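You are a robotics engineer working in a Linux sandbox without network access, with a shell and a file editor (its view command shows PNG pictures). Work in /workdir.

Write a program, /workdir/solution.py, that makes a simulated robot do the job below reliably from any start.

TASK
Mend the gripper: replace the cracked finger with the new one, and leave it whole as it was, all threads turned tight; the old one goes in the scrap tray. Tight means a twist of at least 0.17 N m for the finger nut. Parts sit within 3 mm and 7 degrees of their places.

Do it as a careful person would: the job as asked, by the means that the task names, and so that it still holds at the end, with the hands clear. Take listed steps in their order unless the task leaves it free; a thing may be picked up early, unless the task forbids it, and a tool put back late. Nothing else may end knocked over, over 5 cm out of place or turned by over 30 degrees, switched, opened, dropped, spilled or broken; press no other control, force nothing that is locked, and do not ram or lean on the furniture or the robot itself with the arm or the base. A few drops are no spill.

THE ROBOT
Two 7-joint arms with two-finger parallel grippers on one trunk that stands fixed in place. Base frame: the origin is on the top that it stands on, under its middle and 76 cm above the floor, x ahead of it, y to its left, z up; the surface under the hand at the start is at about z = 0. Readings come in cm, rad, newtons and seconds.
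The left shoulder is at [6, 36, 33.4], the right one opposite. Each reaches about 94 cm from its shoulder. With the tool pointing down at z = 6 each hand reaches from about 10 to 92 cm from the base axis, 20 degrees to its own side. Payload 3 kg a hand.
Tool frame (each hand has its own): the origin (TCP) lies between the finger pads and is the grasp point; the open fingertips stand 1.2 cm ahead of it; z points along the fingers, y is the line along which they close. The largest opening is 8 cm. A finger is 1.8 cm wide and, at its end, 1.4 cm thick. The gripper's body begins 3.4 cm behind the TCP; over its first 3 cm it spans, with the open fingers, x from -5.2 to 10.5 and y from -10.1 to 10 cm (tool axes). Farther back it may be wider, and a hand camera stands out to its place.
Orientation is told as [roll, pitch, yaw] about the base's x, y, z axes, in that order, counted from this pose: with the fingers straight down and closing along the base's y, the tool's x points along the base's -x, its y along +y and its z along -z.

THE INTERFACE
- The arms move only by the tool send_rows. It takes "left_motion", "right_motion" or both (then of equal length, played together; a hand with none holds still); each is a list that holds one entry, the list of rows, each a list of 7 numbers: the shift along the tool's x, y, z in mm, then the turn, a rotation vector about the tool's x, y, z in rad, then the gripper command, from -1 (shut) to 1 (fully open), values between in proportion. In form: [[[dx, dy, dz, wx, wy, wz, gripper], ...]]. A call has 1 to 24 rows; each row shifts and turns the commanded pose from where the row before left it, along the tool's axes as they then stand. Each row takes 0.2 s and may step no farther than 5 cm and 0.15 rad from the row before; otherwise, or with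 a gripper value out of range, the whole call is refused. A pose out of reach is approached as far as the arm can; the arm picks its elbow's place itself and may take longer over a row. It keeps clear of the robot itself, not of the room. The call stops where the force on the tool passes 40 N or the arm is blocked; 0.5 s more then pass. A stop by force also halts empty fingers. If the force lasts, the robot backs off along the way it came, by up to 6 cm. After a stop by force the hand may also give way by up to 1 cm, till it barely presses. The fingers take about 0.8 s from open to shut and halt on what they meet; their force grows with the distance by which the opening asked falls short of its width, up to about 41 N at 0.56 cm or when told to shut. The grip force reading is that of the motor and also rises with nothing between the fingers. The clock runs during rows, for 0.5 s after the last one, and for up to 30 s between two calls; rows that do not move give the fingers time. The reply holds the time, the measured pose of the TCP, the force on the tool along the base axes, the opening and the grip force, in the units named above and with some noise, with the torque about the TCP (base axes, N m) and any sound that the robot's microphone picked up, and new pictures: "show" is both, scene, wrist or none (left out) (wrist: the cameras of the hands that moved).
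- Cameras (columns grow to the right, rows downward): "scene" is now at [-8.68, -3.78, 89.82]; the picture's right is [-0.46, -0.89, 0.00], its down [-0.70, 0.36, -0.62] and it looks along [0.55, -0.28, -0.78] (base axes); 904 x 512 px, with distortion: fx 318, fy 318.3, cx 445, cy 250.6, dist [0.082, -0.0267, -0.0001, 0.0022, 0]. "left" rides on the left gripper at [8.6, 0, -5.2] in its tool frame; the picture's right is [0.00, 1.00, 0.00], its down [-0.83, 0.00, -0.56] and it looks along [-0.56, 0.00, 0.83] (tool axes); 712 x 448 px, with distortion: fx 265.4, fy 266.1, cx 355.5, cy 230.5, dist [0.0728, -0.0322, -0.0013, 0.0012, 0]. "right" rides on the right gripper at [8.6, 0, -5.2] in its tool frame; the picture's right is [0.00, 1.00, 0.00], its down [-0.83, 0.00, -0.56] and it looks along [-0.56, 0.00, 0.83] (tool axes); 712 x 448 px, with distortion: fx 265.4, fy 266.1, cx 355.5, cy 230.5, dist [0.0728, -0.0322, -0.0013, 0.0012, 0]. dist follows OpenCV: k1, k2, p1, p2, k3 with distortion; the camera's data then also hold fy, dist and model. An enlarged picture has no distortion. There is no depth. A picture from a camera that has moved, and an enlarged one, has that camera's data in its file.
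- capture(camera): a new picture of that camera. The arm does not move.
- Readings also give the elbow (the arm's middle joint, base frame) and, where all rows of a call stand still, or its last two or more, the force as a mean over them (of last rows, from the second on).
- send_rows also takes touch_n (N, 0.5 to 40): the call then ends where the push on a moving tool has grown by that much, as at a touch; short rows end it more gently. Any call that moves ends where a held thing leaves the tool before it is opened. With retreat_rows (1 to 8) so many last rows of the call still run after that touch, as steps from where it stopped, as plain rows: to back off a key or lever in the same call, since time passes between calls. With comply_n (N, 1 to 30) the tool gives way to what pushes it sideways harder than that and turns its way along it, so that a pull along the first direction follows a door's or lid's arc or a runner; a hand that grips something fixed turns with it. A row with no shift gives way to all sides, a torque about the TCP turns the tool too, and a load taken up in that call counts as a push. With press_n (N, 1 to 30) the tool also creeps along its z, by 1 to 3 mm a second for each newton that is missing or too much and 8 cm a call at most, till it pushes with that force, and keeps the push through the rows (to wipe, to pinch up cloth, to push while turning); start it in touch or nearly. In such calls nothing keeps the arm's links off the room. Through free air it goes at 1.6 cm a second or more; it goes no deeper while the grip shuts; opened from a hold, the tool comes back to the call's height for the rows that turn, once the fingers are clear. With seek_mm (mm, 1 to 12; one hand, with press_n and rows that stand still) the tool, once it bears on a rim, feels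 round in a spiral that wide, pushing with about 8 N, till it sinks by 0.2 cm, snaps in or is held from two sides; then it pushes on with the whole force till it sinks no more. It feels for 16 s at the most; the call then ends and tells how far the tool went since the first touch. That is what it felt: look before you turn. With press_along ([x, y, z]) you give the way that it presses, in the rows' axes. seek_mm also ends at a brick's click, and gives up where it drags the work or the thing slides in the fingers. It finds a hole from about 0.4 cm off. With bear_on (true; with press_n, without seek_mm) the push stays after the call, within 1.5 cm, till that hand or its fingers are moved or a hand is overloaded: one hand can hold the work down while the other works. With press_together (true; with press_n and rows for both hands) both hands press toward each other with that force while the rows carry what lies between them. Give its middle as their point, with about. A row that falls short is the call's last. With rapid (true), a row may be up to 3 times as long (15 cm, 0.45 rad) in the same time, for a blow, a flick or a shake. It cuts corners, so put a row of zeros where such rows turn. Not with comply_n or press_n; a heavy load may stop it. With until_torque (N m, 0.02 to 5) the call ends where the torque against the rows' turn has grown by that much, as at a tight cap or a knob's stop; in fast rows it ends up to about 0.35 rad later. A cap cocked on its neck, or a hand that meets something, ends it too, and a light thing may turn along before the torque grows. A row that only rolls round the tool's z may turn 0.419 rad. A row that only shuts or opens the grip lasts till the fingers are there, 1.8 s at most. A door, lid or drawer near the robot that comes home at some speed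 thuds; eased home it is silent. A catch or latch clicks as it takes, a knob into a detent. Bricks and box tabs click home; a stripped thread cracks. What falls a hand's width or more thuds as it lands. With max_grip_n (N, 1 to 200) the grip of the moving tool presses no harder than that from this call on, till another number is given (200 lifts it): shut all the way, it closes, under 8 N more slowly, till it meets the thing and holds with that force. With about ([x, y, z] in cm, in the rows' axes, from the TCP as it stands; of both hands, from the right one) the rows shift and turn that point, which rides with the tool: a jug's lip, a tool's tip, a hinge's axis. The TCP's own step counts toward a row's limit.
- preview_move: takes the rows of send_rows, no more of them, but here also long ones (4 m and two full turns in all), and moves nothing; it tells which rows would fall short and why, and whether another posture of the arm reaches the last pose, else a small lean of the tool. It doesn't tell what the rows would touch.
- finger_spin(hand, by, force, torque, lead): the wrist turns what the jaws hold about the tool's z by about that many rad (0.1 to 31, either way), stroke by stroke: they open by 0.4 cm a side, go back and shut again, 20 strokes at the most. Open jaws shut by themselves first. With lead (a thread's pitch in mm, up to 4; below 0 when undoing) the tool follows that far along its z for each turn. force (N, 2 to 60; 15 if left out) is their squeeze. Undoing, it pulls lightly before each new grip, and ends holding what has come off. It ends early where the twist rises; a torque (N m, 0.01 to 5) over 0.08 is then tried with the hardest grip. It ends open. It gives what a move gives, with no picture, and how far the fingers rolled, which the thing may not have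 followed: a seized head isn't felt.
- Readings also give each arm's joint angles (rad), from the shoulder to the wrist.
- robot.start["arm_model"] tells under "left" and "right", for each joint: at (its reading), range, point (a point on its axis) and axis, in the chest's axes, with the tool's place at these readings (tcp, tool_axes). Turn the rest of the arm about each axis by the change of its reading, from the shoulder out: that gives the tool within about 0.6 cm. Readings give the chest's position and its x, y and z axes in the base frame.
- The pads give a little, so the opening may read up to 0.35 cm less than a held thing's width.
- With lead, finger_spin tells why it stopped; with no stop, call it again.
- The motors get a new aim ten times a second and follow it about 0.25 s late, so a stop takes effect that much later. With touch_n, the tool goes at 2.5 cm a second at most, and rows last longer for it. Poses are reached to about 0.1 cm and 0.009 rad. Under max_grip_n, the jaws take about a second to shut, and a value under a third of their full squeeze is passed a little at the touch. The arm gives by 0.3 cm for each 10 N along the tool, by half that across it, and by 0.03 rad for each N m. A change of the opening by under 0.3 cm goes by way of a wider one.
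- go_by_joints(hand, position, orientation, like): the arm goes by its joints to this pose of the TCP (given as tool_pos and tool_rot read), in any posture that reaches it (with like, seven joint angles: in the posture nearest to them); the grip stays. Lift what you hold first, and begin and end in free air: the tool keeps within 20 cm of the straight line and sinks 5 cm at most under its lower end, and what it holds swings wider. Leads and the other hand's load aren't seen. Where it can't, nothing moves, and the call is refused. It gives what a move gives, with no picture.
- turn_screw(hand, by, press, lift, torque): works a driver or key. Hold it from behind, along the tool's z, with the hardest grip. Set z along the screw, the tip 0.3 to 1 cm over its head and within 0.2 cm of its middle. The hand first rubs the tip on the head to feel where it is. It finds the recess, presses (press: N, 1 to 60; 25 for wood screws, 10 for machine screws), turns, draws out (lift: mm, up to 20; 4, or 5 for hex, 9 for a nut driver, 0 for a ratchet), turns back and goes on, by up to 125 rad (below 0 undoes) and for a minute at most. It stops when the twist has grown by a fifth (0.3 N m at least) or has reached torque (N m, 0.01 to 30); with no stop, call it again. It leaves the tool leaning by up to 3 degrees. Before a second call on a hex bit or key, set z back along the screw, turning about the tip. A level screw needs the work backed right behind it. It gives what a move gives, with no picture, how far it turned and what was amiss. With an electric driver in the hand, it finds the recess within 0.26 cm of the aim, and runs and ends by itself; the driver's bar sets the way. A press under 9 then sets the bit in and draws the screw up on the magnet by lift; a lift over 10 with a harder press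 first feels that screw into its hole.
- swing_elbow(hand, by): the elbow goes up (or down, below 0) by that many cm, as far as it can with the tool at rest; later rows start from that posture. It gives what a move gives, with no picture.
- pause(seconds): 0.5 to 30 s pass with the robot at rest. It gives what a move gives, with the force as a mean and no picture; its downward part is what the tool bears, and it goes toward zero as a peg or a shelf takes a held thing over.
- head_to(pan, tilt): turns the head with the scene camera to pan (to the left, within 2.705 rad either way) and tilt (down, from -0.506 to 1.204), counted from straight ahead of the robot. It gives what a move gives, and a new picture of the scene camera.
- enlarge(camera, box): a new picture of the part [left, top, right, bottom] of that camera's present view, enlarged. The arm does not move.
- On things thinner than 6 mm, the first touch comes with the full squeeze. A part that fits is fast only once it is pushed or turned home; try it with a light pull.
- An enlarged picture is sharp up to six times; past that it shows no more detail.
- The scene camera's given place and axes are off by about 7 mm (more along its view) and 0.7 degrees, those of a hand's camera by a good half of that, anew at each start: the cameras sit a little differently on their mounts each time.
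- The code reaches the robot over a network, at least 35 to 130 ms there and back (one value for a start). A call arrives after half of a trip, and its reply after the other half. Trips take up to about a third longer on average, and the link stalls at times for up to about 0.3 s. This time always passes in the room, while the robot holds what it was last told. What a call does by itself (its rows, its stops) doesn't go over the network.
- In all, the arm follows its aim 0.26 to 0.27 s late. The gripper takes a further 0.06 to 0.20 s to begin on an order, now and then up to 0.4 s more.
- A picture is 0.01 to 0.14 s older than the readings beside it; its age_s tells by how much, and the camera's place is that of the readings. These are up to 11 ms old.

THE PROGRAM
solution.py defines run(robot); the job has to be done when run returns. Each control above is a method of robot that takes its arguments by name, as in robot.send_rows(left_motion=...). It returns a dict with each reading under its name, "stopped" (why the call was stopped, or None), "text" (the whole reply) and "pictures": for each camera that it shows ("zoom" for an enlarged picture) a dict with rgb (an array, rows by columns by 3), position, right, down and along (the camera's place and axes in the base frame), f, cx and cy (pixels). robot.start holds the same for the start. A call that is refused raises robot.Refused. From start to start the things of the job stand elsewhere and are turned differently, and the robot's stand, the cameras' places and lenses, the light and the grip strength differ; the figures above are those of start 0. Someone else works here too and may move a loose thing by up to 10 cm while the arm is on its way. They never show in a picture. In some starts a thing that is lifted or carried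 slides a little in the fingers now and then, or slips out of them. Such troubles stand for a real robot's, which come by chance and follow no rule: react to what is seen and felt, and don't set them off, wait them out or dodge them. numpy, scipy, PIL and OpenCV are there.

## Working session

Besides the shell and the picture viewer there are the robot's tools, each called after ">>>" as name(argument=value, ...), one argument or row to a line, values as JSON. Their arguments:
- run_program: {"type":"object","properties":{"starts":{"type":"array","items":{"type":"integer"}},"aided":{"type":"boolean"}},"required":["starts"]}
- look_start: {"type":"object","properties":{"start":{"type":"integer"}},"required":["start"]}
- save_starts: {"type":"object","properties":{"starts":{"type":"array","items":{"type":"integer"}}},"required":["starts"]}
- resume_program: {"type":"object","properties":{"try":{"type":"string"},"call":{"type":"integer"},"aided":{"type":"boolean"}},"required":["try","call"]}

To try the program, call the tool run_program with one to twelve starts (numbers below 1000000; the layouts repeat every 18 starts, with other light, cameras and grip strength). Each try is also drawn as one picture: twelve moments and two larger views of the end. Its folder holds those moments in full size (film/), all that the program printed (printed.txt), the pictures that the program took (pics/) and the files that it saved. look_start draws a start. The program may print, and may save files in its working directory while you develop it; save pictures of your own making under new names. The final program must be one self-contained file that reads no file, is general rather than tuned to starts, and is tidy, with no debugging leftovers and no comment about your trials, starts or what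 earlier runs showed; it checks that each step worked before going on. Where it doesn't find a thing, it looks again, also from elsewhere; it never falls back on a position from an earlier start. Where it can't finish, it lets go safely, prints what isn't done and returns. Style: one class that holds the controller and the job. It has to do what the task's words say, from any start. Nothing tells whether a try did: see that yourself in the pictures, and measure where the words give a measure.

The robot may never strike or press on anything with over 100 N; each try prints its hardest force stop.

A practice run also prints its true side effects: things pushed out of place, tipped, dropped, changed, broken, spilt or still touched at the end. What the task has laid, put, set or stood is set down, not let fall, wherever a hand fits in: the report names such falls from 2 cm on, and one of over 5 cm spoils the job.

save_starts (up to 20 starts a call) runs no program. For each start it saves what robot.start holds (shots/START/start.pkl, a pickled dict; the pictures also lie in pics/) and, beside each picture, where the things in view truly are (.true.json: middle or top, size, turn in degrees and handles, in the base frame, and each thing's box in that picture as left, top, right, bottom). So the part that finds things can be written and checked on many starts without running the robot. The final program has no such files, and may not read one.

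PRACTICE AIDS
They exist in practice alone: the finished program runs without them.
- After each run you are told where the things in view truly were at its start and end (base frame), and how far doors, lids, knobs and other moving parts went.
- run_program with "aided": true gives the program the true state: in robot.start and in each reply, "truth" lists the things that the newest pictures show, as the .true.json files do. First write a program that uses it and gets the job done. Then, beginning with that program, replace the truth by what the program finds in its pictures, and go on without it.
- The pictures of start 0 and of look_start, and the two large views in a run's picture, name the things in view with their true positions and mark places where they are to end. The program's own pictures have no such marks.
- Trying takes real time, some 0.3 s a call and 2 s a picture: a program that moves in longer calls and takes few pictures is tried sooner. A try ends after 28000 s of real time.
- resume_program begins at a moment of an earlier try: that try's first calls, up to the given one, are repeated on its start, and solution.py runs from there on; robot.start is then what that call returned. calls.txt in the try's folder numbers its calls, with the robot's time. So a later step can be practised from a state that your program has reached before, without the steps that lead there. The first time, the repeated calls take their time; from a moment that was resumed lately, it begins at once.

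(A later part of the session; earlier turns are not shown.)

>>> run_program(
  starts=[7,12,111,112,113,114,115,116,117,118,119,120],
  aided=true,
)

```text
start 7: the program ran to its end; ended at 1330 s after 979 calls; force stops 0; side effects: none; picture: runs/024_start7/film.png
truly, at the start (base frame, cm): new finger middle [65.8, -17.9, 4.1], turned 147.0 degrees; clamp bar middle [57.5, -21.1, 11.1], turned 45.0 degrees; new finger middle [49.1, -29.4, 12.9], turned -135.0 degrees; clamp bar middle [47.9, -30.6, 11.1], turned 45.0 degrees; finger nut middle [59.1, -22.6, 13.3], turned 45.0 degrees; finger nut middle [55.9, -19.4, 13.3], turned 45.0 degrees; finger nut middle [49.5, -32.3, 13.3], turned 45.0 degrees; finger nut middle [46.2, -29.0, 13.3], turned 45.0 degrees; cracked finger middle [56.2, -22.3, 12.9], turned 45.0 degrees; scrap tray top [39.6, -41.7, 1.3], turned 45.0 degrees; scrap tray middle [39.6, -41.7, 2.4], turned 45.0 degrees; gripper leaflet middle [22.4, -5.6, 13.3], turned 41.0 degrees; gripper middle [52.7, -25.8, 6.9], turned 45.0 degrees; gripper service board middle [54.8, -27.9, 0.5], turned 45.0 degrees
truly, at the end (base frame, cm): new finger middle [55.9, -22.2, 12.9], turned 45.0 degrees; clamp bar middle [57.3, -21.0, 11.1], turned 45.0 degrees; new finger middle [49.0, -29.4, 12.9], turned -135.0 degrees; clamp bar middle [47.7, -30.6, 11.1], turned 45.0 degrees; finger nut middle [58.9, -22.6, 13.3], turned 89.0 degrees; finger nut middle [55.6, -19.4, 13.3], turned 99.0 degrees; finger nut middle [49.3, -32.3, 13.3], turned 27.0 degrees; finger nut middle [46.1, -29.0, 13.3], turned 26.0 degrees; cracked finger middle [39.4, -41.9, 4.5], turned 135.0 degrees; scrap tray top [39.5, -41.8, 1.3], turned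 45.0 degrees; gripper middle [52.5, -25.8, 6.9], turned 45.0 degrees; gripper service board middle [54.7, -28.0, 0.5], turned 45.0 degrees; scrap tray middle [39.5, -41.8, 2.4], turned 45.0 degrees; flat wooden bar middle [45.5, 28.6, 0.8], turned 72.0 degrees; small play cup middle [36.1, 39.9, 3.0], turned 45.0 degrees; gripper leaflet middle [22.4, -5.6, 13.3], turned 41.0 degrees
The gripper is mended.

start 12: the program ran to its end; ended at 1179 s after 773 calls; force stops 0; side effects: none; picture: runs/024_start12/film.png
truly, at the start (base frame, cm): new finger middle [75.7, -23.8, 4.1], turned 65.0 degrees; clamp bar middle [57.5, -21.1, 11.1], turned 45.0 degrees; new finger middle [49.1, -29.4, 12.9], turned -135.0 degrees; clamp bar middle [47.9, -30.6, 11.1], turned 45.0 degrees; finger nut middle [59.1, -22.6, 13.3], turned 45.0 degrees; finger nut middle [55.9, -19.4, 13.3], turned 45.0 degrees; finger nut middle [49.5, -32.3, 13.3], turned 45.0 degrees; finger nut middle [46.2, -29.0, 13.3], turned 45.0 degrees; cracked finger middle [56.2, -22.3, 12.9], turned 45.0 degrees; scrap tray top [39.6, -41.7, 1.3], turned 45.0 degrees; scrap tray middle [39.6, -41.7, 2.4], turned 45.0 degrees; gripper leaflet middle [27.9, -2.0, 13.3], turned 34.0 degrees; gripper middle [52.7, -25.8, 6.9], turned 45.0 degrees; gripper service board middle [54.8, -27.9, 0.5], turned 45.0 degrees
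truly, at the end (base frame, cm): new finger middle [56.4, -22.3, 12.9], turned 46.0 degrees; clamp bar middle [57.7, -21.0, 11.1], turned 46.0 degrees; new finger middle [49.2, -29.3, 12.9], turned -135.0 degrees; clamp bar middle [47.9, -30.5, 11.1], turned 45.0 degrees; finger nut middle [59.2, -22.6, 13.3], turned 115.0 degrees; finger nut middle [56.0, -19.3, 13.3], turned 58.0 degrees; finger nut middle [49.5, -32.2, 13.3], turned 25.0 degrees; finger nut middle [46.3, -28.9, 13.3], turned 28.0 degrees; cracked finger middle [39.7, -41.7, 4.5], turned 135.0 degrees; scrap tray top [39.6, -41.7, 1.3], turned 45.0 degrees; gripper middle [52.8, -25.8, 6.9], turned 45.0 degrees; gripper service board middle [54.9, -27.9, 0.5], turned 45.0 degrees; gripper leaflet middle [27.9, -2.0, 13.3], turned 34.0 degrees; scrap tray middle [39.6, -41.7, 2.4], turned 45.0 degrees; flat wooden bar middle [45.5, 28.6, 0.8], turned 72.0 degrees; small play cup middle [36.1, 39.9, 3.0], turned 45.0 degrees
While trying to take off the cracked finger: the cracked finger slipped out of the hand.
While trying to take off the cracked finger: the cracked finger sticks on the studs.
While trying to take off the cracked finger: the cracked finger sticks on the studs.
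While trying to take off the cracked finger: the cracked finger sticks on the studs.
While trying to take off the cracked finger: the cracked finger sticks on the studs.
The gripper is mended.

start 111: the program ran to its end; ended at 1044 s after 674 calls; force stops 0; side effects: none; picture: runs/024_start111/film.png
truly, at the start (base frame, cm): new finger middle [65.7, -32.7, 4.1], turned -28.0 degrees; clamp bar middle [57.5, -21.1, 11.1], turned 45.0 degrees; new finger middle [49.1, -29.4, 12.9], turned -135.0 degrees; clamp bar middle [47.9, -30.6, 11.1], turned 45.0 degrees; finger nut middle [59.1, -22.6, 13.3], turned 45.0 degrees; finger nut middle [55.9, -19.4, 13.3], turned 45.0 degrees; finger nut middle [49.5, -32.3, 13.3], turned 45.0 degrees; finger nut middle [46.2, -29.0, 13.3], turned 45.0 degrees; cracked finger middle [56.2, -22.3, 12.9], turned 45.0 degrees; scrap tray top [39.6, -41.7, 1.3], turned 45.0 degrees; scrap tray middle [39.6, -41.7, 2.4], turned 45.0 degrees; gripper leaflet middle [23.6, -7.4, 13.3], turned 33.0 degrees; gripper middle [52.7, -25.8, 6.9], turned 45.0 degrees; small screwdriver middle [54.2, 23.9, 0.7], turned 92.0 degrees; marker middle [39.9, 24.5, 0.9], turned 128.0 degrees; toy eggplant middle [68.9, 15.5, 1.6], turned 54.0 degrees
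truly, at the end (base frame, cm): new finger middle [56.0, -21.9, 12.9], turned 46.0 degrees; clamp bar middle [57.3, -20.6, 11.1], turned 46.0 degrees; new finger middle [49.1, -29.1, 12.9], turned -134.0 degrees; clamp bar middle [47.9, -30.4, 11.1], turned 46.0 degrees; finger nut middle [59.0, -22.3, 13.3], turned 96.0 degrees; finger nut middle [55.7, -19.1, 13.3], turned 95.0 degrees; finger nut middle [49.5, -32.0, 13.3], turned 25.0 degrees; finger nut middle [46.2, -28.8, 13.3], turned 28.0 degrees; cracked finger middle [39.8, -42.0, 4.5], turned 135.0 degrees; scrap tray top [39.6, -41.7, 1.3], turned 45.0 degrees; gripper middle [52.6, -25.5, 6.9], turned 46.0 degrees; gripper service board middle [54.8, -27.9, 0.5], turned 45.0 degrees; gripper leaflet middle [23.6, -7.4, 13.3], turned 33.0 degrees; scrap tray middle [39.6, -41.7, 2.4], turned 45.0 degrees; flat wooden bar middle [45.5, 28.6, 0.8], turned 72.0 degrees; small play cup middle [36.1, 39.9, 3.0], turned 45.0 degrees
The gripper is mended.

start 112: the program ran to its end; ended at 1243 s after 881 calls; force stops 0; side effects: none; picture: runs/024_start112/film.png
truly, at the start (base frame, cm): new finger middle [66.3, -16.4, 4.1], turned 89.0 degrees; clamp bar middle [57.5, -21.1, 11.1], turned 45.0 degrees; new finger middle [49.1, -29.4, 12.9], turned -135.0 degrees; clamp bar middle [47.9, -30.6, 11.1], turned 45.0 degrees; finger nut middle [59.1, -22.6, 13.3], turned 45.0 degrees; finger nut middle [55.9, -19.4, 13.3], turned 45.0 degrees; finger nut middle [49.5, -32.3, 13.3], turned 45.0 degrees; finger nut middle [46.2, -29.0, 13.3], turned 45.0 degrees; cracked finger middle [56.2, -22.3, 12.9], turned 45.0 degrees; scrap tray top [39.6, -41.7, 1.3], turned 45.0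 degrees; scrap tray middle [39.6, -41.7, 2.4], turned 45.0 degrees; gripper middle [52.7, -25.8, 6.9], turned 45.0 degrees; gripper service board middle [54.8, -27.9, 0.5], turned 45.0 degrees; gripper leaflet middle [25.5, -5.4, 13.3], turned 30.0 degrees; toy eggplant middle [68.9, 15.5, 1.6], turned 54.0 degrees; small screwdriver middle [54.2, 23.9, 0.7], turned 92.0 degrees
truly, at the end (base frame, cm): new finger middle [56.5, -22.2, 12.9], turned 44.0 degrees; clamp bar middle [57.8, -21.1, 11.1], turned 44.0 degrees; new finger middle [49.3, -29.1, 12.9], turned -136.0 degrees; clamp bar middle [48.0, -30.4, 11.1], turned 44.0 degrees; finger nut middle [59.4, -22.6, 13.3], turned 107.0 degrees; finger nut middle [56.2, -19.3, 13.3], turned 89.0 degrees; finger nut middle [49.6, -32.0, 13.3], turned 23.0 degrees; finger nut middle [46.4, -28.7, 13.3], turned 27.0 degrees; cracked finger middle [39.5, -41.7, 4.5], turned 135.0 degrees; scrap tray top [39.7, -41.7, 1.3], turned 45.0 degrees; gripper middle [52.9, -25.7, 6.9], turned 44.0 degrees; gripper service board middle [55.0, -27.9, 0.5], turned 45.0 degrees; gripper leaflet middle [25.5, -5.4, 13.3], turned 30.0 degrees; scrap tray middle [39.7, -41.7, 2.4], turned 45.0 degrees; flat wooden bar middle [45.5, 28.6, 0.8], turned 72.0 degrees; small play cup middle [36.1, 39.9, 3.0], turned 45.0 degrees
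The gripper is mended.

start 113: the program ran to its end; ended at 1477 s after 1030 calls; force stops 0; side effects: none; picture: runs/024_start113/film.png
truly, at the start (base frame, cm): new finger middle [78.2, -11.3, 4.1], turned 40.0 degrees; clamp bar middle [57.5, -21.1, 11.1], turned 45.0 degrees; new finger middle [49.1, -29.3, 12.9], turned -135.0 degrees; clamp bar middle [47.9, -30.6, 11.1], turned 45.0 degrees; finger nut middle [59.1, -22.6, 13.3], turned 45.0 degrees; finger nut middle [55.9, -19.4, 13.3], turned 45.0 degrees; finger nut middle [49.5, -32.2, 13.3], turned 45.0 degrees; finger nut middle [46.2, -29.0, 13.3], turned 45.0 degrees; cracked finger middle [56.2, -22.3, 12.9], turned 45.0 degrees; scrap tray top [39.6, -41.7, 1.3], turned 45.0 degrees; scrap tray middle [39.6, -41.7, 2.4], turned 45.0 degrees; gripper leaflet middle [26.6, -1.0, 13.3], turned 44.0 degrees; gripper middle [52.7, -25.8, 6.9], turned 45.0 degrees; small screwdriver middle [54.2, 23.9, 0.7], turned 92.0 degrees; gripper service board middle [54.8, -27.9, 0.5], turned 45.0 degrees; marker middle [39.9, 24.5, 0.9], turned 128.0 degrees
truly, at the end (base frame, cm): new finger middle [55.9, -22.3, 12.9], turned 45.0 degrees; clamp bar middle [57.2, -20.9, 11.1], turned 46.0 degrees; new finger middle [48.9, -29.4, 12.9], turned -135.0 degrees; clamp bar middle [47.7, -30.7, 11.1], turned 45.0 degrees; finger nut middle [58.8, -22.6, 13.3], turned 89.0 degrees; finger nut middle [55.6, -19.4, 13.3], turned 56.0 degrees; finger nut middle [49.3, -32.3, 13.3], turned 26.0 degrees; finger nut middle [46.0, -29.0, 13.3], turned 27.0 degrees; cracked finger middle [39.6, -41.9, 4.5], turned 135.0 degrees; scrap tray top [39.4, -41.8, 1.3], turned 45.0 degrees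; gripper middle [52.4, -25.8, 6.9], turned 45.0 degrees; gripper service board middle [54.6, -28.0, 0.5], turned 45.0 degrees; scrap tray middle [39.4, -41.8, 2.4], turned 45.0 degrees; gripper leaflet middle [26.6, -1.0, 13.3], turned 44.0 degrees; flat wooden bar middle [45.5, 28.6, 0.8], turned 72.0 degrees; small play cup middle [36.1, 39.9, 3.0], turned 45.0 degrees
While trying to take off the finger nut: the finger nut slipped out of the hand.
While trying to put on the clamp bar: the jaws missed the clamp bar.
While trying to put on the clamp bar: the clamp bar is no longer where it was.
The gripper is mended.

start 114: the program ran to its end; ended at 1286 s after 861 calls; force stops 0; side effects: none; picture: runs/024_start114/film.png
truly, at the start (base frame, cm): new finger middle [64.1, -13.5, 4.1], turned -97.0 degrees; clamp bar middle [57.5, -21.1, 11.1], turned 45.0 degrees; new finger middle [49.1, -29.3, 12.9], turned -135.0 degrees; clamp bar middle [47.9, -30.6, 11.1], turned 45.0 degrees; finger nut middle [59.1, -22.6, 13.3], turned 45.0 degrees; finger nut middle [55.9, -19.4, 13.3], turned 45.0 degrees; finger nut middle [49.5, -32.2, 13.3], turned 45.0 degrees; finger nut middle [46.2, -29.0, 13.3], turned 45.0 degrees; cracked finger middle [56.2, -22.3, 12.9], turned 45.0 degrees; scrap tray top [39.6, -41.7, 1.3], turned 45.0 degrees; scrap tray middle [39.6, -41.7, 2.4], turned 45.0 degrees; gripper middle [52.7, -25.8, 6.9], turned 45.0 degrees; toy eggplant middle [68.9, 15.5, 1.6], turned 54.0 degrees; gripper service board middle [54.8, -27.9, 0.5], turned 45.0 degrees; small screwdriver middle [54.2, 23.9, 0.7], turned 92.0 degrees; toy carrot middle [70.2, 25.7, 2.0], turned 115.0 degrees
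truly, at the end (base frame, cm): new finger middle [56.0, -22.3, 12.9], turned 45.0 degrees; clamp bar middle [57.3, -21.0, 11.1], turned 44.0 degrees; new finger middle [49.0, -29.4, 12.9], turned -135.0 degrees; clamp bar middle [47.7, -30.6, 11.1], turned 45.0 degrees; finger nut middle [58.9, -22.6, 13.3], turned 114.0 degrees; finger nut middle [55.6, -19.3, 13.3], turned 99.0 degrees; finger nut middle [49.3, -32.2, 13.3], turned 25.0 degrees; finger nut middle [46.1, -29.0, 13.3], turned 28.0 degrees; cracked finger middle [39.6, -41.7, 4.5], turned 135.0 degrees; scrap tray top [39.5, -41.8, 1.3], turned 45.0 degrees; gripper middle [52.5, -25.8, 6.9], turned 45.0 degrees; gripper service board middle [54.7, -28.0, 0.5], turned 45.0 degrees; gripper leaflet middle [26.3, -7.7, 13.3], turned 51.0 degrees; scrap tray middle [39.5, -41.8, 2.4], turned 45.0 degrees; flat wooden bar middle [45.5, 28.6, 0.8], turned 72.0 degrees; small play cup middle [36.1, 39.9, 3.0], turned 45.0 degrees
While trying to take off the cracked finger: the cracked finger slipped out of the hand.
While trying to put on the clamp bar: the jaws missed the clamp bar.
The gripper is mended.

start 115: the program ran to its end; ended at 1083 s after 735 calls; force stops 0; side effects: none; picture: runs/024_start115/film.png
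truly, at the start (base frame, cm): new finger middle [65.8, -17.9, 4.1], turned 147.0 degrees; clamp bar middle [57.5, -21.1, 11.1], turned 45.0 degrees; new finger middle [49.1, -29.3, 12.9], turned -135.0 degrees; clamp bar middle [47.9, -30.6, 11.1], turned 45.0 degrees; finger nut middle [59.1, -22.6, 13.3], turned 45.0 degrees; finger nut middle [55.9, -19.4, 13.3], turned 45.0 degrees; finger nut middle [49.5, -32.2, 13.3], turned 45.0 degrees; finger nut middle [46.2, -29.0, 13.3], turned 45.0 degrees; cracked finger middle [56.2, -22.3, 12.9], turned 45.0 degrees; scrap tray top [39.6, -41.7, 1.3], turned 45.0 degrees; toy eggplant middle [68.9, 15.5, 1.6], turned 54.0 degrees; gripper middle [52.7, -25.8, 6.9], turned 45.0 degrees; small screwdriver middle [54.2, 23.9, 0.7], turned 92.0 degrees; gripper leaflet middle [22.4, -5.6, 13.3], turned 41.0 degrees; scrap tray middle [39.6, -41.7, 2.4], turned 45.0 degrees; marker middle [39.9, 24.5, 0.9], turned 128.0 degrees
truly, at the end (base frame, cm): new finger middle [56.0, -22.1, 12.9], turned 46.0 degrees; clamp bar middle [57.3, -20.8, 11.1], turned 46.0 degrees; new finger middle [49.0, -29.3, 12.9], turned -134.0 degrees; clamp bar middle [47.8, -30.6, 11.1], turned 46.0 degrees; finger nut middle [58.9, -22.4, 13.3], turned 108.0 degrees; finger nut middle [55.6, -19.2, 13.3], turned 110.0 degrees; finger nut middle [49.4, -32.2, 13.3], turned 26.0 degrees; finger nut middle [46.1, -29.0, 13.3], turned 29.0 degrees; cracked finger middle [39.4, -41.7, 4.5], turned 135.0 degrees; scrap tray top [39.5, -41.7, 1.3], turned 45.0 degrees; gripper middle [52.5, -25.7, 6.9], turned 46.0 degrees; gripper service board middle [54.7, -27.9, 0.5], turned 45.0 degrees; scrap tray middle [39.5, -41.7, 2.4], turned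 45.0 degrees; flat wooden bar middle [45.5, 28.6, 0.8], turned 72.0 degrees; gripper leaflet middle [22.4, -5.6, 13.3], turned 41.0 degrees; small play cup middle [36.1, 39.9, 3.0], turned 45.0 degrees
The gripper is mended.

start 116: the program ran to its end; ended at 1171 s after 818 calls; force stops 0; side effects: none; picture: runs/024_start116/film.png
truly, at the start (base frame, cm): new finger middle [67.1, -15.5, 4.1], turned -168.0 degrees; clamp bar middle [57.5, -21.1, 11.1], turned 45.0 degrees; new finger middle [49.1, -29.4, 12.9], turned -135.0 degrees; clamp bar middle [47.9, -30.6, 11.1], turned 45.0 degrees; finger nut middle [59.1, -22.6, 13.3], turned 45.0 degrees; finger nut middle [55.9, -19.4, 13.3], turned 45.0 degrees; finger nut middle [49.5, -32.3, 13.3], turned 45.0 degrees; finger nut middle [46.2, -29.0, 13.3], turned 45.0 degrees; cracked finger middle [56.2, -22.3, 12.9], turned 45.0 degrees; scrap tray top [39.6, -41.7, 1.3], turned 45.0 degrees; scrap tray middle [39.6, -41.7, 2.4], turned 45.0 degrees; gripper middle [52.7, -25.8, 6.9], turned 45.0 degrees; gripper leaflet middle [26.4, -1.6, 13.3], turned 41.0 degrees; gripper service board middle [54.8, -27.9, 0.5], turned 45.0 degrees; toy eggplant middle [68.9, 15.5, 1.6], turned 54.0 degrees; small screwdriver middle [54.2, 23.9, 0.7], turned 92.0 degrees
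truly, at the end (base frame, cm): new finger middle [56.3, -22.5, 12.9], turned 45.0 degrees; clamp bar middle [57.7, -21.1, 11.1], turned 44.0 degrees; new finger middle [49.2, -29.4, 12.9], turned -135.0 degrees; clamp bar middle [47.9, -30.7, 11.1], turned 44.0 degrees; finger nut middle [59.2, -22.8, 13.3], turned 96.0 degrees; finger nut middle [56.0, -19.5, 13.3], turned 77.0 degrees; finger nut middle [49.5, -32.3, 13.3], turned 25.0 degrees; finger nut middle [46.3, -29.0, 13.3], turned 28.0 degrees; cracked finger middle [39.5, -41.7, 4.5], turned 135.0 degrees; scrap tray top [39.6, -41.8, 1.3], turned 45.0 degrees; gripper middle [52.8, -25.9, 6.9], turned 44.0 degrees; gripper service board middle [54.9, -28.0, 0.5], turned 45.0 degrees; scrap tray middle [39.6, -41.8, 2.4], turned 45.0 degrees; gripper leaflet middle [26.4, -1.6, 13.3], turned 41.0 degrees; flat wooden bar middle [45.5, 28.6, 0.8], turned 72.0 degrees; small play cup middle [36.1, 39.9, 3.0], turned 45.0 degrees
While trying to put on the finger nut: the jaws missed the finger nut.
The gripper is mended.

start 117: the program ran to its end; ended at 1056 s after 707 calls; force stops 0; side effects: none; picture: runs/024_start117/film.png
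truly, at the start (base frame, cm): new finger middle [65.1, -10.1, 4.1], turned 105.0 degrees; clamp bar middle [57.5, -21.1, 11.1], turned 44.0 degrees; new finger middle [49.1, -29.4, 12.9], turned -135.0 degrees; clamp bar middle [47.9, -30.6, 11.1], turned 45.0 degrees; finger nut middle [59.1, -22.6, 13.3], turned 45.0 degrees; finger nut middle [55.9, -19.4, 13.3], turned 45.0 degrees; finger nut middle [49.5, -32.3, 13.3], turned 45.0 degrees; finger nut middle [46.2, -29.0, 13.3], turned 45.0 degrees; cracked finger middle [56.2, -22.3, 12.9], turned 45.0 degrees; scrap tray top [39.6, -41.7, 1.3], turned 45.0 degrees; scrap tray middle [39.6, -41.7, 2.4], turned 45.0 degrees; gripper middle [52.7, -25.8, 6.9], turned 45.0 degrees; gripper leaflet middle [25.4, -9.5, 13.3], turned 42.0 degrees; gripper service board middle [54.8, -27.9, 0.5], turned 45.0 degrees
truly, at the end (base frame, cm): new finger middle [56.2, -22.1, 12.9], turned 46.0 degrees; clamp bar middle [57.4, -20.8, 11.1], turned 46.0 degrees; new finger middle [49.1, -29.2, 12.9], turned -134.0 degrees; clamp bar middle [47.8, -30.5, 11.1], turned 46.0 degrees; finger nut middle [59.0, -22.4, 13.3], turned 103.0 degrees; finger nut middle [55.7, -19.2, 13.3], turned 102.0 degrees; finger nut middle [49.5, -32.1, 13.3], turned 25.0 degrees; finger nut middle [46.2, -28.9, 13.3], turned 30.0 degrees; cracked finger middle [39.5, -41.6, 4.5], turned 135.0 degrees; scrap tray top [39.5, -41.6, 1.3], turned 45.0 degrees; gripper middle [52.6, -25.6, 6.9], turned 46.0 degrees; gripper service board middle [54.7, -27.9, 0.5], turned 45.0 degrees; gripper leaflet middle [25.4, -9.5, 13.3], turned 42.0 degrees; scrap tray middle [39.5, -41.6, 2.4], turned 45.0 degrees; flat wooden bar middle [45.5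, 28.6, 0.8], turned 72.0 degrees; small play cup middle [36.1, 39.9, 3.0], turned 45.0 degrees
The gripper is mended.

start 118: the program ran to its end; ended at 978 s after 654 calls; force stops 0; side effects: none; picture: runs/024_start118/film.png
truly, at the start (base frame, cm): new finger middle [59.7, -34.1, 4.1], turned -131.0 degrees; clamp bar middle [57.5, -21.1, 11.1], turned 45.0 degrees; new finger middle [49.1, -29.4, 12.9], turned -135.0 degrees; clamp bar middle [47.9, -30.6, 11.1], turned 45.0 degrees; finger nut middle [59.1, -22.6, 13.3], turned 45.0 degrees; finger nut middle [55.9, -19.4, 13.3], turned 45.0 degrees; finger nut middle [49.5, -32.3, 13.3], turned 45.0 degrees; finger nut middle [46.2, -29.0, 13.3], turned 45.0 degrees; cracked finger middle [56.2, -22.3, 12.9], turned 45.0 degrees; scrap tray top [39.6, -41.7, 1.3], turned 45.0 degrees; scrap tray middle [39.6, -41.7, 2.4], turned 45.0 degrees; gripper middle [52.7, -25.8, 6.9], turned 45.0 degrees; gripper leaflet middle [28.6, -4.9, 13.3], turned 42.0 degrees; gripper service board middle [54.8, -27.9, 0.5], turned 45.0 degrees
truly, at the end (base frame, cm): new finger middle [56.1, -22.2, 12.9], turned 46.0 degrees; clamp bar middle [57.4, -21.0, 11.1], turned 45.0 degrees; new finger middle [49.0, -29.3, 12.9], turned -135.0 degrees; clamp bar middle [47.8, -30.6, 11.1], turned 45.0 degrees; finger nut middle [59.0, -22.6, 13.3], turned 114.0 degrees; finger nut middle [55.7, -19.4, 13.3], turned 106.0 degrees; finger nut middle [49.4, -32.2, 13.3], turned 26.0 degrees; finger nut middle [46.1, -29.0, 13.3], turned 29.0 degrees; cracked finger middle [39.4, -41.6, 4.5], turned 135.0 degrees; scrap tray top [39.5, -41.7, 1.3], turned 45.0 degrees; gripper middle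 [52.6, -25.8, 6.9], turned 45.0 degrees; gripper service board middle [54.7, -27.9, 0.5], turned 45.0 degrees; gripper leaflet middle [28.6, -4.9, 13.3], turned 42.0 degrees; scrap tray middle [39.5, -41.7, 2.4], turned 45.0 degrees; flat wooden bar middle [45.5, 28.6, 0.8], turned 72.0 degrees; small play cup middle [36.1, 39.9, 3.0], turned 45.0 degrees
The gripper is mended.

start 119: the program ran to its end; ended at 1061 s after 664 calls; force stops 0; side effects: none; picture: runs/024_start119/film.png
truly, at the start (base frame, cm): new finger middle [71.3, -22.5, 4.1], turned -139.0 degrees; clamp bar middle [57.5, -21.1, 11.1], turned 45.0 degrees; new finger middle [49.1, -29.3, 12.9], turned -135.0 degrees; clamp bar middle [47.9, -30.6, 11.1], turned 45.0 degrees; finger nut middle [59.1, -22.6, 13.3], turned 45.0 degrees; finger nut middle [55.9, -19.4, 13.3], turned 45.0 degrees; finger nut middle [49.5, -32.2, 13.3], turned 45.0 degrees; finger nut middle [46.2, -29.0, 13.3], turned 45.0 degrees; cracked finger middle [56.2, -22.3, 12.9], turned 45.0 degrees; scrap tray top [39.6, -41.7, 1.3], turned 45.0 degrees; gripper leaflet middle [30.1, -3.6, 13.3], turned 37.0 degrees; gripper middle [52.7, -25.8, 6.9], turned 45.0 degrees; scrap tray middle [39.6, -41.7, 2.4], turned 45.0 degrees
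truly, at the end (base frame, cm): new finger middle [56.4, -22.4, 12.9], turned 45.0 degrees; clamp bar middle [57.8, -21.1, 11.1], turned 45.0 degrees; new finger middle [49.3, -29.4, 12.9], turned -135.0 degrees; clamp bar middle [48.0, -30.6, 11.1], turned 45.0 degrees; finger nut middle [59.3, -22.7, 13.3], turned 117.0 degrees; finger nut middle [56.0, -19.4, 13.3], turned 55.0 degrees; finger nut middle [49.6, -32.3, 13.3], turned 24.0 degrees; finger nut middle [46.4, -29.0, 13.3], turned 28.0 degrees; cracked finger middle [39.5, -41.7, 4.5], turned 135.0 degrees; scrap tray top [39.7, -41.7, 1.3], turned 45.0 degrees; gripper middle [52.8, -25.8, 6.9], turned 45.0 degrees; gripper service board middle [54.9, -28.0, 0.5], turned 45.0 degrees; gripper leaflet middle [30.1, -3.6, 13.3], turned 37.0 degrees; scrap tray middle [39.7, -41.7, 2.4], turned 45.0 degrees; flat wooden bar middle [45.5, 28.6, 0.8], turned 72.0 degrees; small play cup middle [36.1, 39.9, 3.0], turned 45.0 degrees
The gripper is mended.

start 120: the program ran to its end; ended at 1108 s after 747 calls; force stops 0; side effects: none; picture: runs/024_start120/film.png
truly, at the start (base frame, cm): new finger middle [75.7, -23.8, 4.1], turned 65.0 degrees; clamp bar middle [57.5, -21.1, 11.1], turned 45.0 degrees; new finger middle [49.1, -29.4, 12.9], turned -135.0 degrees; clamp bar middle [47.9, -30.6, 11.1], turned 45.0 degrees; finger nut middle [59.1, -22.6, 13.3], turned 45.0 degrees; finger nut middle [55.9, -19.4, 13.3], turned 45.0 degrees; finger nut middle [49.5, -32.3, 13.3], turned 45.0 degrees; finger nut middle [46.2, -29.0, 13.3], turned 45.0 degrees; cracked finger middle [56.2, -22.3, 12.9], turned 45.0 degrees; scrap tray top [39.6, -41.7, 1.3], turned 45.0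 degrees; scrap tray middle [39.6, -41.7, 2.4], turned 45.0 degrees; gripper leaflet middle [27.9, -2.0, 13.3], turned 34.0 degrees; gripper middle [52.7, -25.8, 6.9], turned 45.0 degrees; gripper service board middle [54.8, -27.9, 0.5], turned 45.0 degrees
truly, at the end (base frame, cm): new finger middle [56.5, -22.4, 12.9], turned 45.0 degrees; clamp bar middle [57.8, -21.1, 11.1], turned 44.0 degrees; new finger middle [49.3, -29.3, 12.9], turned -136.0 degrees; clamp bar middle [48.0, -30.6, 11.1], turned 44.0 degrees; finger nut middle [59.4, -22.7, 13.3], turned 102.0 degrees; finger nut middle [56.1, -19.4, 13.3], turned 96.0 degrees; finger nut middle [49.6, -32.2, 13.3], turned 25.0 degrees; finger nut middle [46.4, -28.9, 13.3], turned 26.0 degrees; cracked finger middle [39.5, -41.6, 4.5], turned 135.0 degrees; scrap tray top [39.7, -41.7, 1.3], turned 45.0 degrees; gripper middle [52.9, -25.8, 6.9], turned 44.0 degrees; gripper service board middle [54.9, -28.0, 0.5], turned 45.0 degrees; gripper leaflet middle [27.9, -2.0, 13.3], turned 34.0 degrees; scrap tray middle [39.7, -41.7, 2.4], turned 45.0 degrees; flat wooden bar middle [45.5, 28.6, 0.8], turned 72.0 degrees; small play cup middle [36.1, 39.9, 3.0], turned 45.0 degrees
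The gripper is mended.
```

```bash
cd /workdir; grep -n "TROUBLE" runs/024_start{12,113,114,116}/log.txt | cut -c1-200; grep "tighten " runs/024_start{7,118}/log.txt | cut -c1-220
```

```text
runs/024_start12/log.txt:129:  418.0 TROUBLE take off the cracked finger the cracked finger slipped out of the hand
runs/024_start12/log.txt:153:  457.1 TROUBLE take off the cracked finger the cracked finger sticks on the studs
runs/024_start12/log.txt:167:  482.1 TROUBLE take off the cracked finger the cracked finger sticks on the studs
runs/024_start12/log.txt:181:  507.1 TROUBLE take off the cracked finger the cracked finger sticks on the studs
runs/024_start12/log.txt:195:  530.6 TROUBLE take off the cracked finger the cracked finger sticks on the studs
runs/024_start113/log.txt:87:  335.9 TROUBLE take off the finger nut the finger nut slipped out of the hand
runs/024_start113/log.txt:189:  568.2 TROUBLE put on the clamp bar the jaws missed the clamp bar
runs/024_start113/log.txt:213:  616.4 TROUBLE put on the clamp bar the clamp bar is no longer where it was
runs/024_start114/log.txt:124:  429.0 TROUBLE take off the cracked finger the cracked finger slipped out of the hand
runs/024_start114/log.txt:200:  602.9 TROUBLE put on the clamp bar the jaws missed the clamp bar
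runs/024_start116/log.txt:233:  762.2 TROUBLE put on the finger nut the jaws missed the finger nut
runs/024_start7/log.txt:  919.8 STEP tighten the new finger's nuts
runs/024_start7/log.txt:  956.7    tighten 32 20.9 [0.2, 0.09, 0.08, 0.13, 0.18, 0.17, 0.08, 0.05, 0.05, 0.19, 0.2, 0.19, 0.07, 0.02, 0.16, 0.24] 0.19
runs/024_start7/log.txt:  974.7    tighten 32 21.3 [0.22, 0.2, 0.14, 0.07, 0.05, 0.25, 0.16, 0.09, 0.09, 0.1, 0.26, 0.17, 0.11, 0.11, 0.11, 0.19] 0.2
runs/024_start7/log.txt:  992.7    tighten 200 21.2 [0.17, 0.24, 0.18, 0.12, 0.07, 0.15, 0.26, 0.12, 0.11, 0.02, 0.18, 0.19, 0.17, 0.13, 0.01, 0.13] 0.22
runs/024_start7/log.txt: 1009.6    tighten 200 20.9 [0.12, 0.25, 0.16, 0.1, 0.11, 0.16, 0.27, 0.12, 0.14, 0.07, 0.15, 0.18, 0.16, 0.12, 0.06, 0.12] 0.19
runs/024_start7/log.txt: 1027.6    tighten 200 20.9 [0.09, 0.18, 0.21, 0.1, 0.04, 0.04, 0.23, 0.19, 0.17, 0.12, 0.12, 0.22, 0.21, 0.16, 0.09, 0.1] 0.21
runs/024_start7/log.txt: 1052.1    tighten 32 21.0 [0.06, 0.11, 0.12, 0.21, 0.24, 0.22, 0.02, -0.02, 0.18, 0.14, 0.13, 0.05, 0.04, 0.18, 0.2, 0.18] 0.18
runs/024_start7/log.txt: 1069.0    tighten 32 20.7 [0.19, 0.19, 0.11, 0.07, 0.22, 0.21, 0.14, 0.09, 0.07, 0.18, 0.1, 0.1, 0.01, 0.06, 0.22, 0.12] 0.21
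runs/024_start7/log.txt: 1086.1    tighten 200 21.3 [0.25, 0.18, 0.08, 0.03, 0.18, 0.21, 0.15, 0.13, 0.05, 0.11, 0.23, 0.18, 0.13, 0.01, 0.13, 0.21] 0.21
runs/024_start7/log.txt: 1104.0    tighten 200 21.5 [0.25, 0.15, 0.13, 0.11, 0.16, 0.23, 0.17, 0.13, 0.12, 0.17, 0.25, 0.17, 0.15, 0.11, 0.08, 0.21] 0.23
runs/024_start7/log.txt: 1106.1 STEP tighten the other finger's nuts
runs/024_start7/log.txt: 1153.1    tighten 32 20.6 [0.14, 0.16, 0.22, 0.22, 0.16, 0.12, 0.07, 0.11, 0.26, 0.09, 0.16, 0.04, 0.14, 0.21, 0.21, 0.12] 0.21
runs/024_start7/log.txt: 1171.0    tighten 32 21.1 [0.17, 0.05, 0.09, 0.22, 0.22, 0.15, 0.13, 0.07, 0.16, 0.12, 0.16, 0.1, 0.1, 0.1, 0.15, 0.13] 0.22
runs/024_start7/log.txt: 1190.5    tighten 200 20.9 [0.15, 0.09, 0.03, 0.16, 0.18, 0.16, 0.04, 0.04, 0.16, 0.19, 0.13, 0.06, -0.03, 0.06, 0.13, 0.07] 0.17
runs/024_start7/log.txt: 1209.2    tighten 200 20.7 [0.15, 0.16, -0.01, 0.15, 0.23, 0.15, 0.1, 0.11, 0.13, 0.18, 0.09, 0.14, 0.07, 0.18, 0.18, 0.18] 0.18
runs/024_start7/log.txt: 1228.0    tighten 200 20.7 [0.2, 0.14, 0.11, 0.11, 0.22, 0.17, 0.11, 0.08, 0.14, 0.22, 0.13, 0.09, 0.13, 0.09, 0.24, 0.18] 0.2
runs/024_start7/log.txt: 1253.6    tighten 32 20.9 [0.13, 0.19, 0.2, 0.16, 0.07, 0.1, 0.14, 0.18, 0.14, 0.14, 0.04, 0.16, 0.21, 0.16, 0.11, 0.05] 0.16
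runs/024_start7/log.txt: 1270.7    tighten 32 21.1 [0.06, 0.11, 0.25, 0.19, 0.09, 0.14, 0.09, 0.26, 0.18, 0.1, 0.0, 0.03, 0.17, 0.21, 0.17, 0.05] 0.2
runs/024_start7/log.txt: 1290.1    tighten 200 20.9 [0.08, 0.05, 0.17, 0.23, 0.12, 0.1, 0.05, 0.15, 0.23, 0.14, -0.01, 0.1, 0.15, 0.23, 0.2, -0.04] 0.23
runs/024_start7/log.txt: 1307.7    tighten 200 21.2 [0.08, 0.06, 0.14, 0.25, 0.12, 0.13, 0.13, 0.06, 0.23, 0.09, 0.11, 0.12, 0.12, 0.19, 0.1, 0.08] 0.23
runs/024_start118/log.txt:  870.8 STEP tighten the new finger's nuts
runs/024_start118/log.txt:  896.1    tighten 32 31.2 [0, 0, 0, 0, 0, 0, 0, 0, 0, 0.15, 0.11, 0.1, 0.13, 0.21, 0.25, 0.31] 0.13
runs/024_start118/log.txt:  910.0    tighten 32 30.8 [0, 0, 0, 0, 0, 0, 0, 0, 0, 0, 0, 0.19, 0.24, 0.21, 0.28, 0.31] 0.18
runs/024_start118/log.txt:  912.3 STEP tighten the other finger's nuts
runs/024_start118/log.txt:  938.3    tighten 32 31.1 [0, 0, 0, 0, 0, 0, 0, 0, 0, 0, 0, 0.11, 0.22, 0.25, 0.23, 0.29] 0.11
runs/024_start118/log.txt:  956.2    tighten 32 31.1 [0, 0, 0, 0, 0, 0.06, 0.11, 0.24, 0.28, 0.22, 0.2, 0.14, 0.12, 0.3, 0.27, 0.2] 0.22
```

```bash
cd /workdir && sed -n 112,222p runs/024_start12/log.txt | cut -c1-210
```

```text
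  383.1    .. stopped in row 8 (right hand): the force on the tool changed by as much as was asked; the commanded pose now l [] [-1.2, -0.6, 0.6]
  383.1    set down clamp bar 0.02 [-1.2, -0.6, 0.6]
  386.7    refine clamp bar [ 61.29  -8.91   0.86 135.16   0.21  -0.12] mid [61.29 -8.91  1.46] tilt 0 moved [ 0.    0.01  0.06 -0.   -0.   -0.  ] support 1.0
  386.7 STEP take off the cracked finger
  390.7    shows new finger 0.9
  390.7    shows clamp bar 0.8
  390.7    shows finger nut 0.86
  390.7    shows finger nut 0.86
  390.7    shows scrap tray 0.92
  401.4   inspect 1 [ 0.012 -0.    -0.037  0.004] support 0.79 [ 0.   -0.04  0.04 -0.01]
  401.4    fresh cracked finger [ 0.   -0.04  0.06 -0.32  0.    0.  ] 0.85
  401.4   plan cracked finger 1.0 grasp [-4.45  0.    5.7   0.    0.    0.  ] 2.38 tool [ 54.45 -24.11  15.32  44.81   0.     0.  ]
  411.5    approach 3 [ 0.03  0.03 -0.01] q3 -0.449
  412.5    shut cracked finger 2.33 37.0 [0.4, -0.4, 0.6]
  415.7       TRUE cracked finger (56.4, -22.3, 16.6, 45.0, 0)
  418.0       TRUE cracked finger (53.7, -24.2, 12.9, 45.0, 4)
  418.0    .. stopped in row 8 (right hand): the held thing left the tool; the commanded pose is now the measured one [] [-0.6, 0.6, 0.0]
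  418.0 TROUBLE take off the cracked finger the cracked finger slipped out of the hand
  418.0 STEP take off the cracked finger
  424.6   search cracked finger []
  427.4   search cracked finger [(np.float64(0.88), array([ 53.7, -24.3,  10.3]))]
  439.4    guesses [np.float64(0.93), np.float64(0.82), np.float64(0.8), np.float64(0.76), np.float64(0.73)]
  439.4    refine cracked finger [ 55.18 -22.71   9.8   44.76  -4.44   0.58] mid [ 53.8  -24.11  11.85] tilt 4 moved [-0.08 -0.18  0.27  0.06 -0.05 -0.  ] support 0.78
  439.4    shows cracked finger 0.91
  439.4    shows cracked finger 0.92
  439.4    refine cracked finger [ 55.18 -22.71   9.8   44.76  -4.45   0.57] mid [ 53.8  -24.11  11.85] tilt 4 moved [ 0.57  0.37  0.17 -0.3   0.35  0.01] support 0.78
  439.4    shows cracked finger 0.91
  439.4    shows cracked finger 0.92
  439.4    refine cracked finger [  55.15  -22.77   10.58   45.02   -4.25 -178.37] mid [ 53.95 -23.88   8.25] tilt 175 moved [ 0.46  0.43 -1.23  0.33 -0.18  0.01] support 0.68
  439.4    shows cracked finger 0.85
  439.4    shows cracked finger 0.78
  439.4    confirm cracked finger 0.84
  439.4   FOUND cracked finger loose [ 53.8  -24.11  11.85] [ 55.18 -22.71   9.8   44.76  -4.44   0.58]
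  439.4   plan cracked finger 1.07 grasp [-4.45  0.    5.7   0.    0.    0.  ] 2.38 tool [ 51.75 -26.19  15.14  44.76  -4.44   0.58]
  445.6    refine cracked finger [ 55.16 -22.7    9.82  44.87  -4.64   0.36] mid [ 53.77 -24.1   11.86] tilt 5 moved [-0.02  0.01  0.01 -0.   -0.01  0.  ] support 0.86
  450.9    approach 3 [-0.02 -0.01 -0.06] q3 -0.257
  452.1    shut cracked finger 2.35 37.4 [5.9, -4.8, -1.0]
  453.4       TRUE cracked finger (53.9, -24.3, 13.3, 47.0, 4)
  453.4    .. stopped in row 4 (right hand): the force on the tool changed by as much as was asked; the commanded pose now l [] [5.5, -3.9, 0.3]
  454.5    .. stopped in row 2 (right hand): the force on the tool changed by as much as was asked; the commanded pose now l [] [5.7, -3.2, -1.1]
  457.1   FOUND cracked finger loose [ 53.99 -24.33  12.36] [ 55.38 -22.94  10.31  44.98  -4.53   0.11]
  457.1 TROUBLE take off the cracked finger the cracked finger sticks on the studs
  457.1 STEP take off the cracked finger
  465.1    shows cracked finger 0.88
  465.1    shows new finger 0.9
  465.1    shows clamp bar 0.84
  465.1    shows finger nut 0.86
  465.1    shows finger nut 0.87
  465.1    shows scrap tray 0.92
  465.1   plan cracked finger 1.08 grasp [-4.45  0.    5.7   0.    0.    0.  ] 2.38 tool [ 51.93 -26.4   15.64  44.98  -4.53   0.11]
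  471.5    refine cracked finger [ 55.03 -23.02  10.26  46.89  -5.74   0.09] mid [ 53.66 -24.49  12.27] tilt 6 moved [-0.33 -0.15 -0.09  0.01 -0.02  0.03] support 0.59
  476.6    approach 3 [-0.02  0.02  0.04] q3 -0.213
  477.8    shut cracked finger 2.35 36.6 [2.1, -1.9, 0.2]
  478.9    .. stopped in row 3 (right hand): the force on the tool changed by as much as was asked; the commanded pose now l [] [1.5, -1.2, 0.8]
  482.1   FOUND cracked finger loose [ 53.7  -24.53  12.25] [ 55.07 -23.05  10.24  46.93  -5.79   0.4 ]
  482.1 TROUBLE take off the cracked finger the cracked finger sticks on the studs
  482.1 STEP take off the cracked finger
  489.8    shows cracked finger 0.86
  489.8    shows new finger 0.9
  489.8    shows clamp bar 0.8
  489.8    shows finger nut 0.88
  489.8    shows finger nut 0.88
  489.8    shows scrap tray 0.92
  489.8   plan cracked finger 1.12 grasp [-4.45  0.    5.7   0.    0.    0.  ] 2.38 tool [ 51.68 -26.73  15.46  46.93  -5.79   0.4 ]
  495.5    refine cracked finger [ 55.1  -22.99  10.2   47.29  -5.89   0.59] mid [ 53.75 -24.49  12.21] tilt 6 moved [ 0.05  0.04 -0.04  0.    0.    0.01] support 0.57
  501.5    approach 4 [ 0.01 -0.01  0.05] q3 -0.171
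  502.7    shut cracked finger 2.36 37.1 [-1.3, 1.7, -0.6]
  503.8    .. stopped in row 2 (right hand): the force on the tool changed by as much as was asked; the commanded pose now l [] [-0.7, 0.8, 0.6]
  507.1   FOUND cracked finger loose [ 53.7  -24.46  12.16] [ 55.04 -22.97  10.15  47.5   -5.79   0.52]
  507.1 TROUBLE take off the cracked finger the cracked finger sticks on the studs
  507.1 STEP take off the cracked finger
  514.8    shows cracked finger 0.88
  514.8    shows new finger 0.89
  514.8    shows clamp bar 0.81
  514.8    shows finger nut 0.88
  514.8    shows finger nut 0.89
  514.8    shows scrap tray 0.92
  514.8   plan cracked finger 1.11 grasp [-4.45  0.    5.7   0.    0.    0.  ] 2.38 tool [ 51.7  -26.69  15.37  47.5   -5.79   0.52]
  520.5    refine cracked finger [ 55.2  -23.02  10.11  46.29  -5.67   0.31] mid [ 53.82 -24.48  12.12] tilt 6 moved [ 0.12 -0.01 -0.04 -0.   -0.   -0.02] support 0.59
  525.5    approach 3 [-0.07  0.05 -0.03] q3 -0.136
  526.7    shut cracked finger 2.36 36.7 [-0.8, 0.6, 0.3]
  527.8    .. stopped in row 3 (right hand): the force on the tool changed by as much as was asked; the commanded pose now l [] [-1.1, 0.1, -0.2]
  530.6   FOUND cracked finger loose [ 53.83 -24.51  12.05] [ 55.21 -23.06  10.04  46.07  -5.67   0.29]
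  530.6 TROUBLE take off the cracked finger the cracked finger sticks on the studs
  530.6 STEP take off the cracked finger
  538.5    shows cracked finger 0.89
  538.5    shows new finger 0.9
  538.5    shows clamp bar 0.84
  538.5    shows finger nut 0.86
  538.5    shows finger nut 0.85
  538.5    shows scrap tray 0.92
  538.5   plan cracked finger 1.12 grasp [-4.45  0.    5.7   0.    0.    0.  ] 2.38 tool [ 51.77 -26.67  15.27  46.07  -5.67   0.29]
  544.7    refine cracked finger [ 55.32 -22.93   9.97  46.65  -5.23   0.02] mid [ 53.96 -24.38  12.  ] tilt 5 moved [ 0.13  0.13 -0.05 -0.01  0.    0.01] support 0.77
  550.0    approach 3 [ 0.02 -0.02  0.01] q3 -0.103
  551.2    shut cracked finger 2.34 37.0 [-1.7, 1.2, 0.3]
  554.4       TRUE cracked finger (53.9, -24.4, 16.6, 47.0, 4)
  559.3       TRUE cracked finger (39.7, -41.6, 12.4, 135.0, 1)
  560.3    hold cracked finger [-0.02 -0.05  0.08 -0.04  0.    0.18] support 0.75 w 2.34
  560.3    hold cracked finger [-0.19 -0.07 -0.01 -0.13  2.3  -0.02] support 0.67 w 2.34
  560.3   carry cracked finger goal [ 38.35 -40.45   1.27 134.94   0.     0.  ] tool [ 41.47 -43.65   7.04 134.9   -0.     0.18]
  561.8       TRUE cracked finger (39.7, -41.6, 12.0, 135.0, 1)
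  565.2       TRUE cracked finger (39.7, -41.7, 5.2, 135.0, 1)
  567.2       TRUE cracked finger (39.7, -41.7, 4.6, 135.0, 1)
  567.2    .. stopped in row 7 (right hand): the force on the tool changed by as much as was asked; the commanded pose now l [] [0.4, -0.5, -0.2]
  567.2    set down cracked finger 0.1 [0.4, -0.5, -0.2]
  570.2    refine cracked finger [ 38.41 -40.37   1.29 135.    -0.65   0.04] mid [ 39.7  -41.66   3.46] tilt 1 moved [-0.05  0.04  0.    0.01  0.   -0.  ] support 0.99
  574.5    shows cracked finger 0.95
  574.5    shows new finger 0.9
  574.5    shows clamp bar 0.85
  574.5    shows finger nut 0.88
  574.5    shows finger nut 0.88
```

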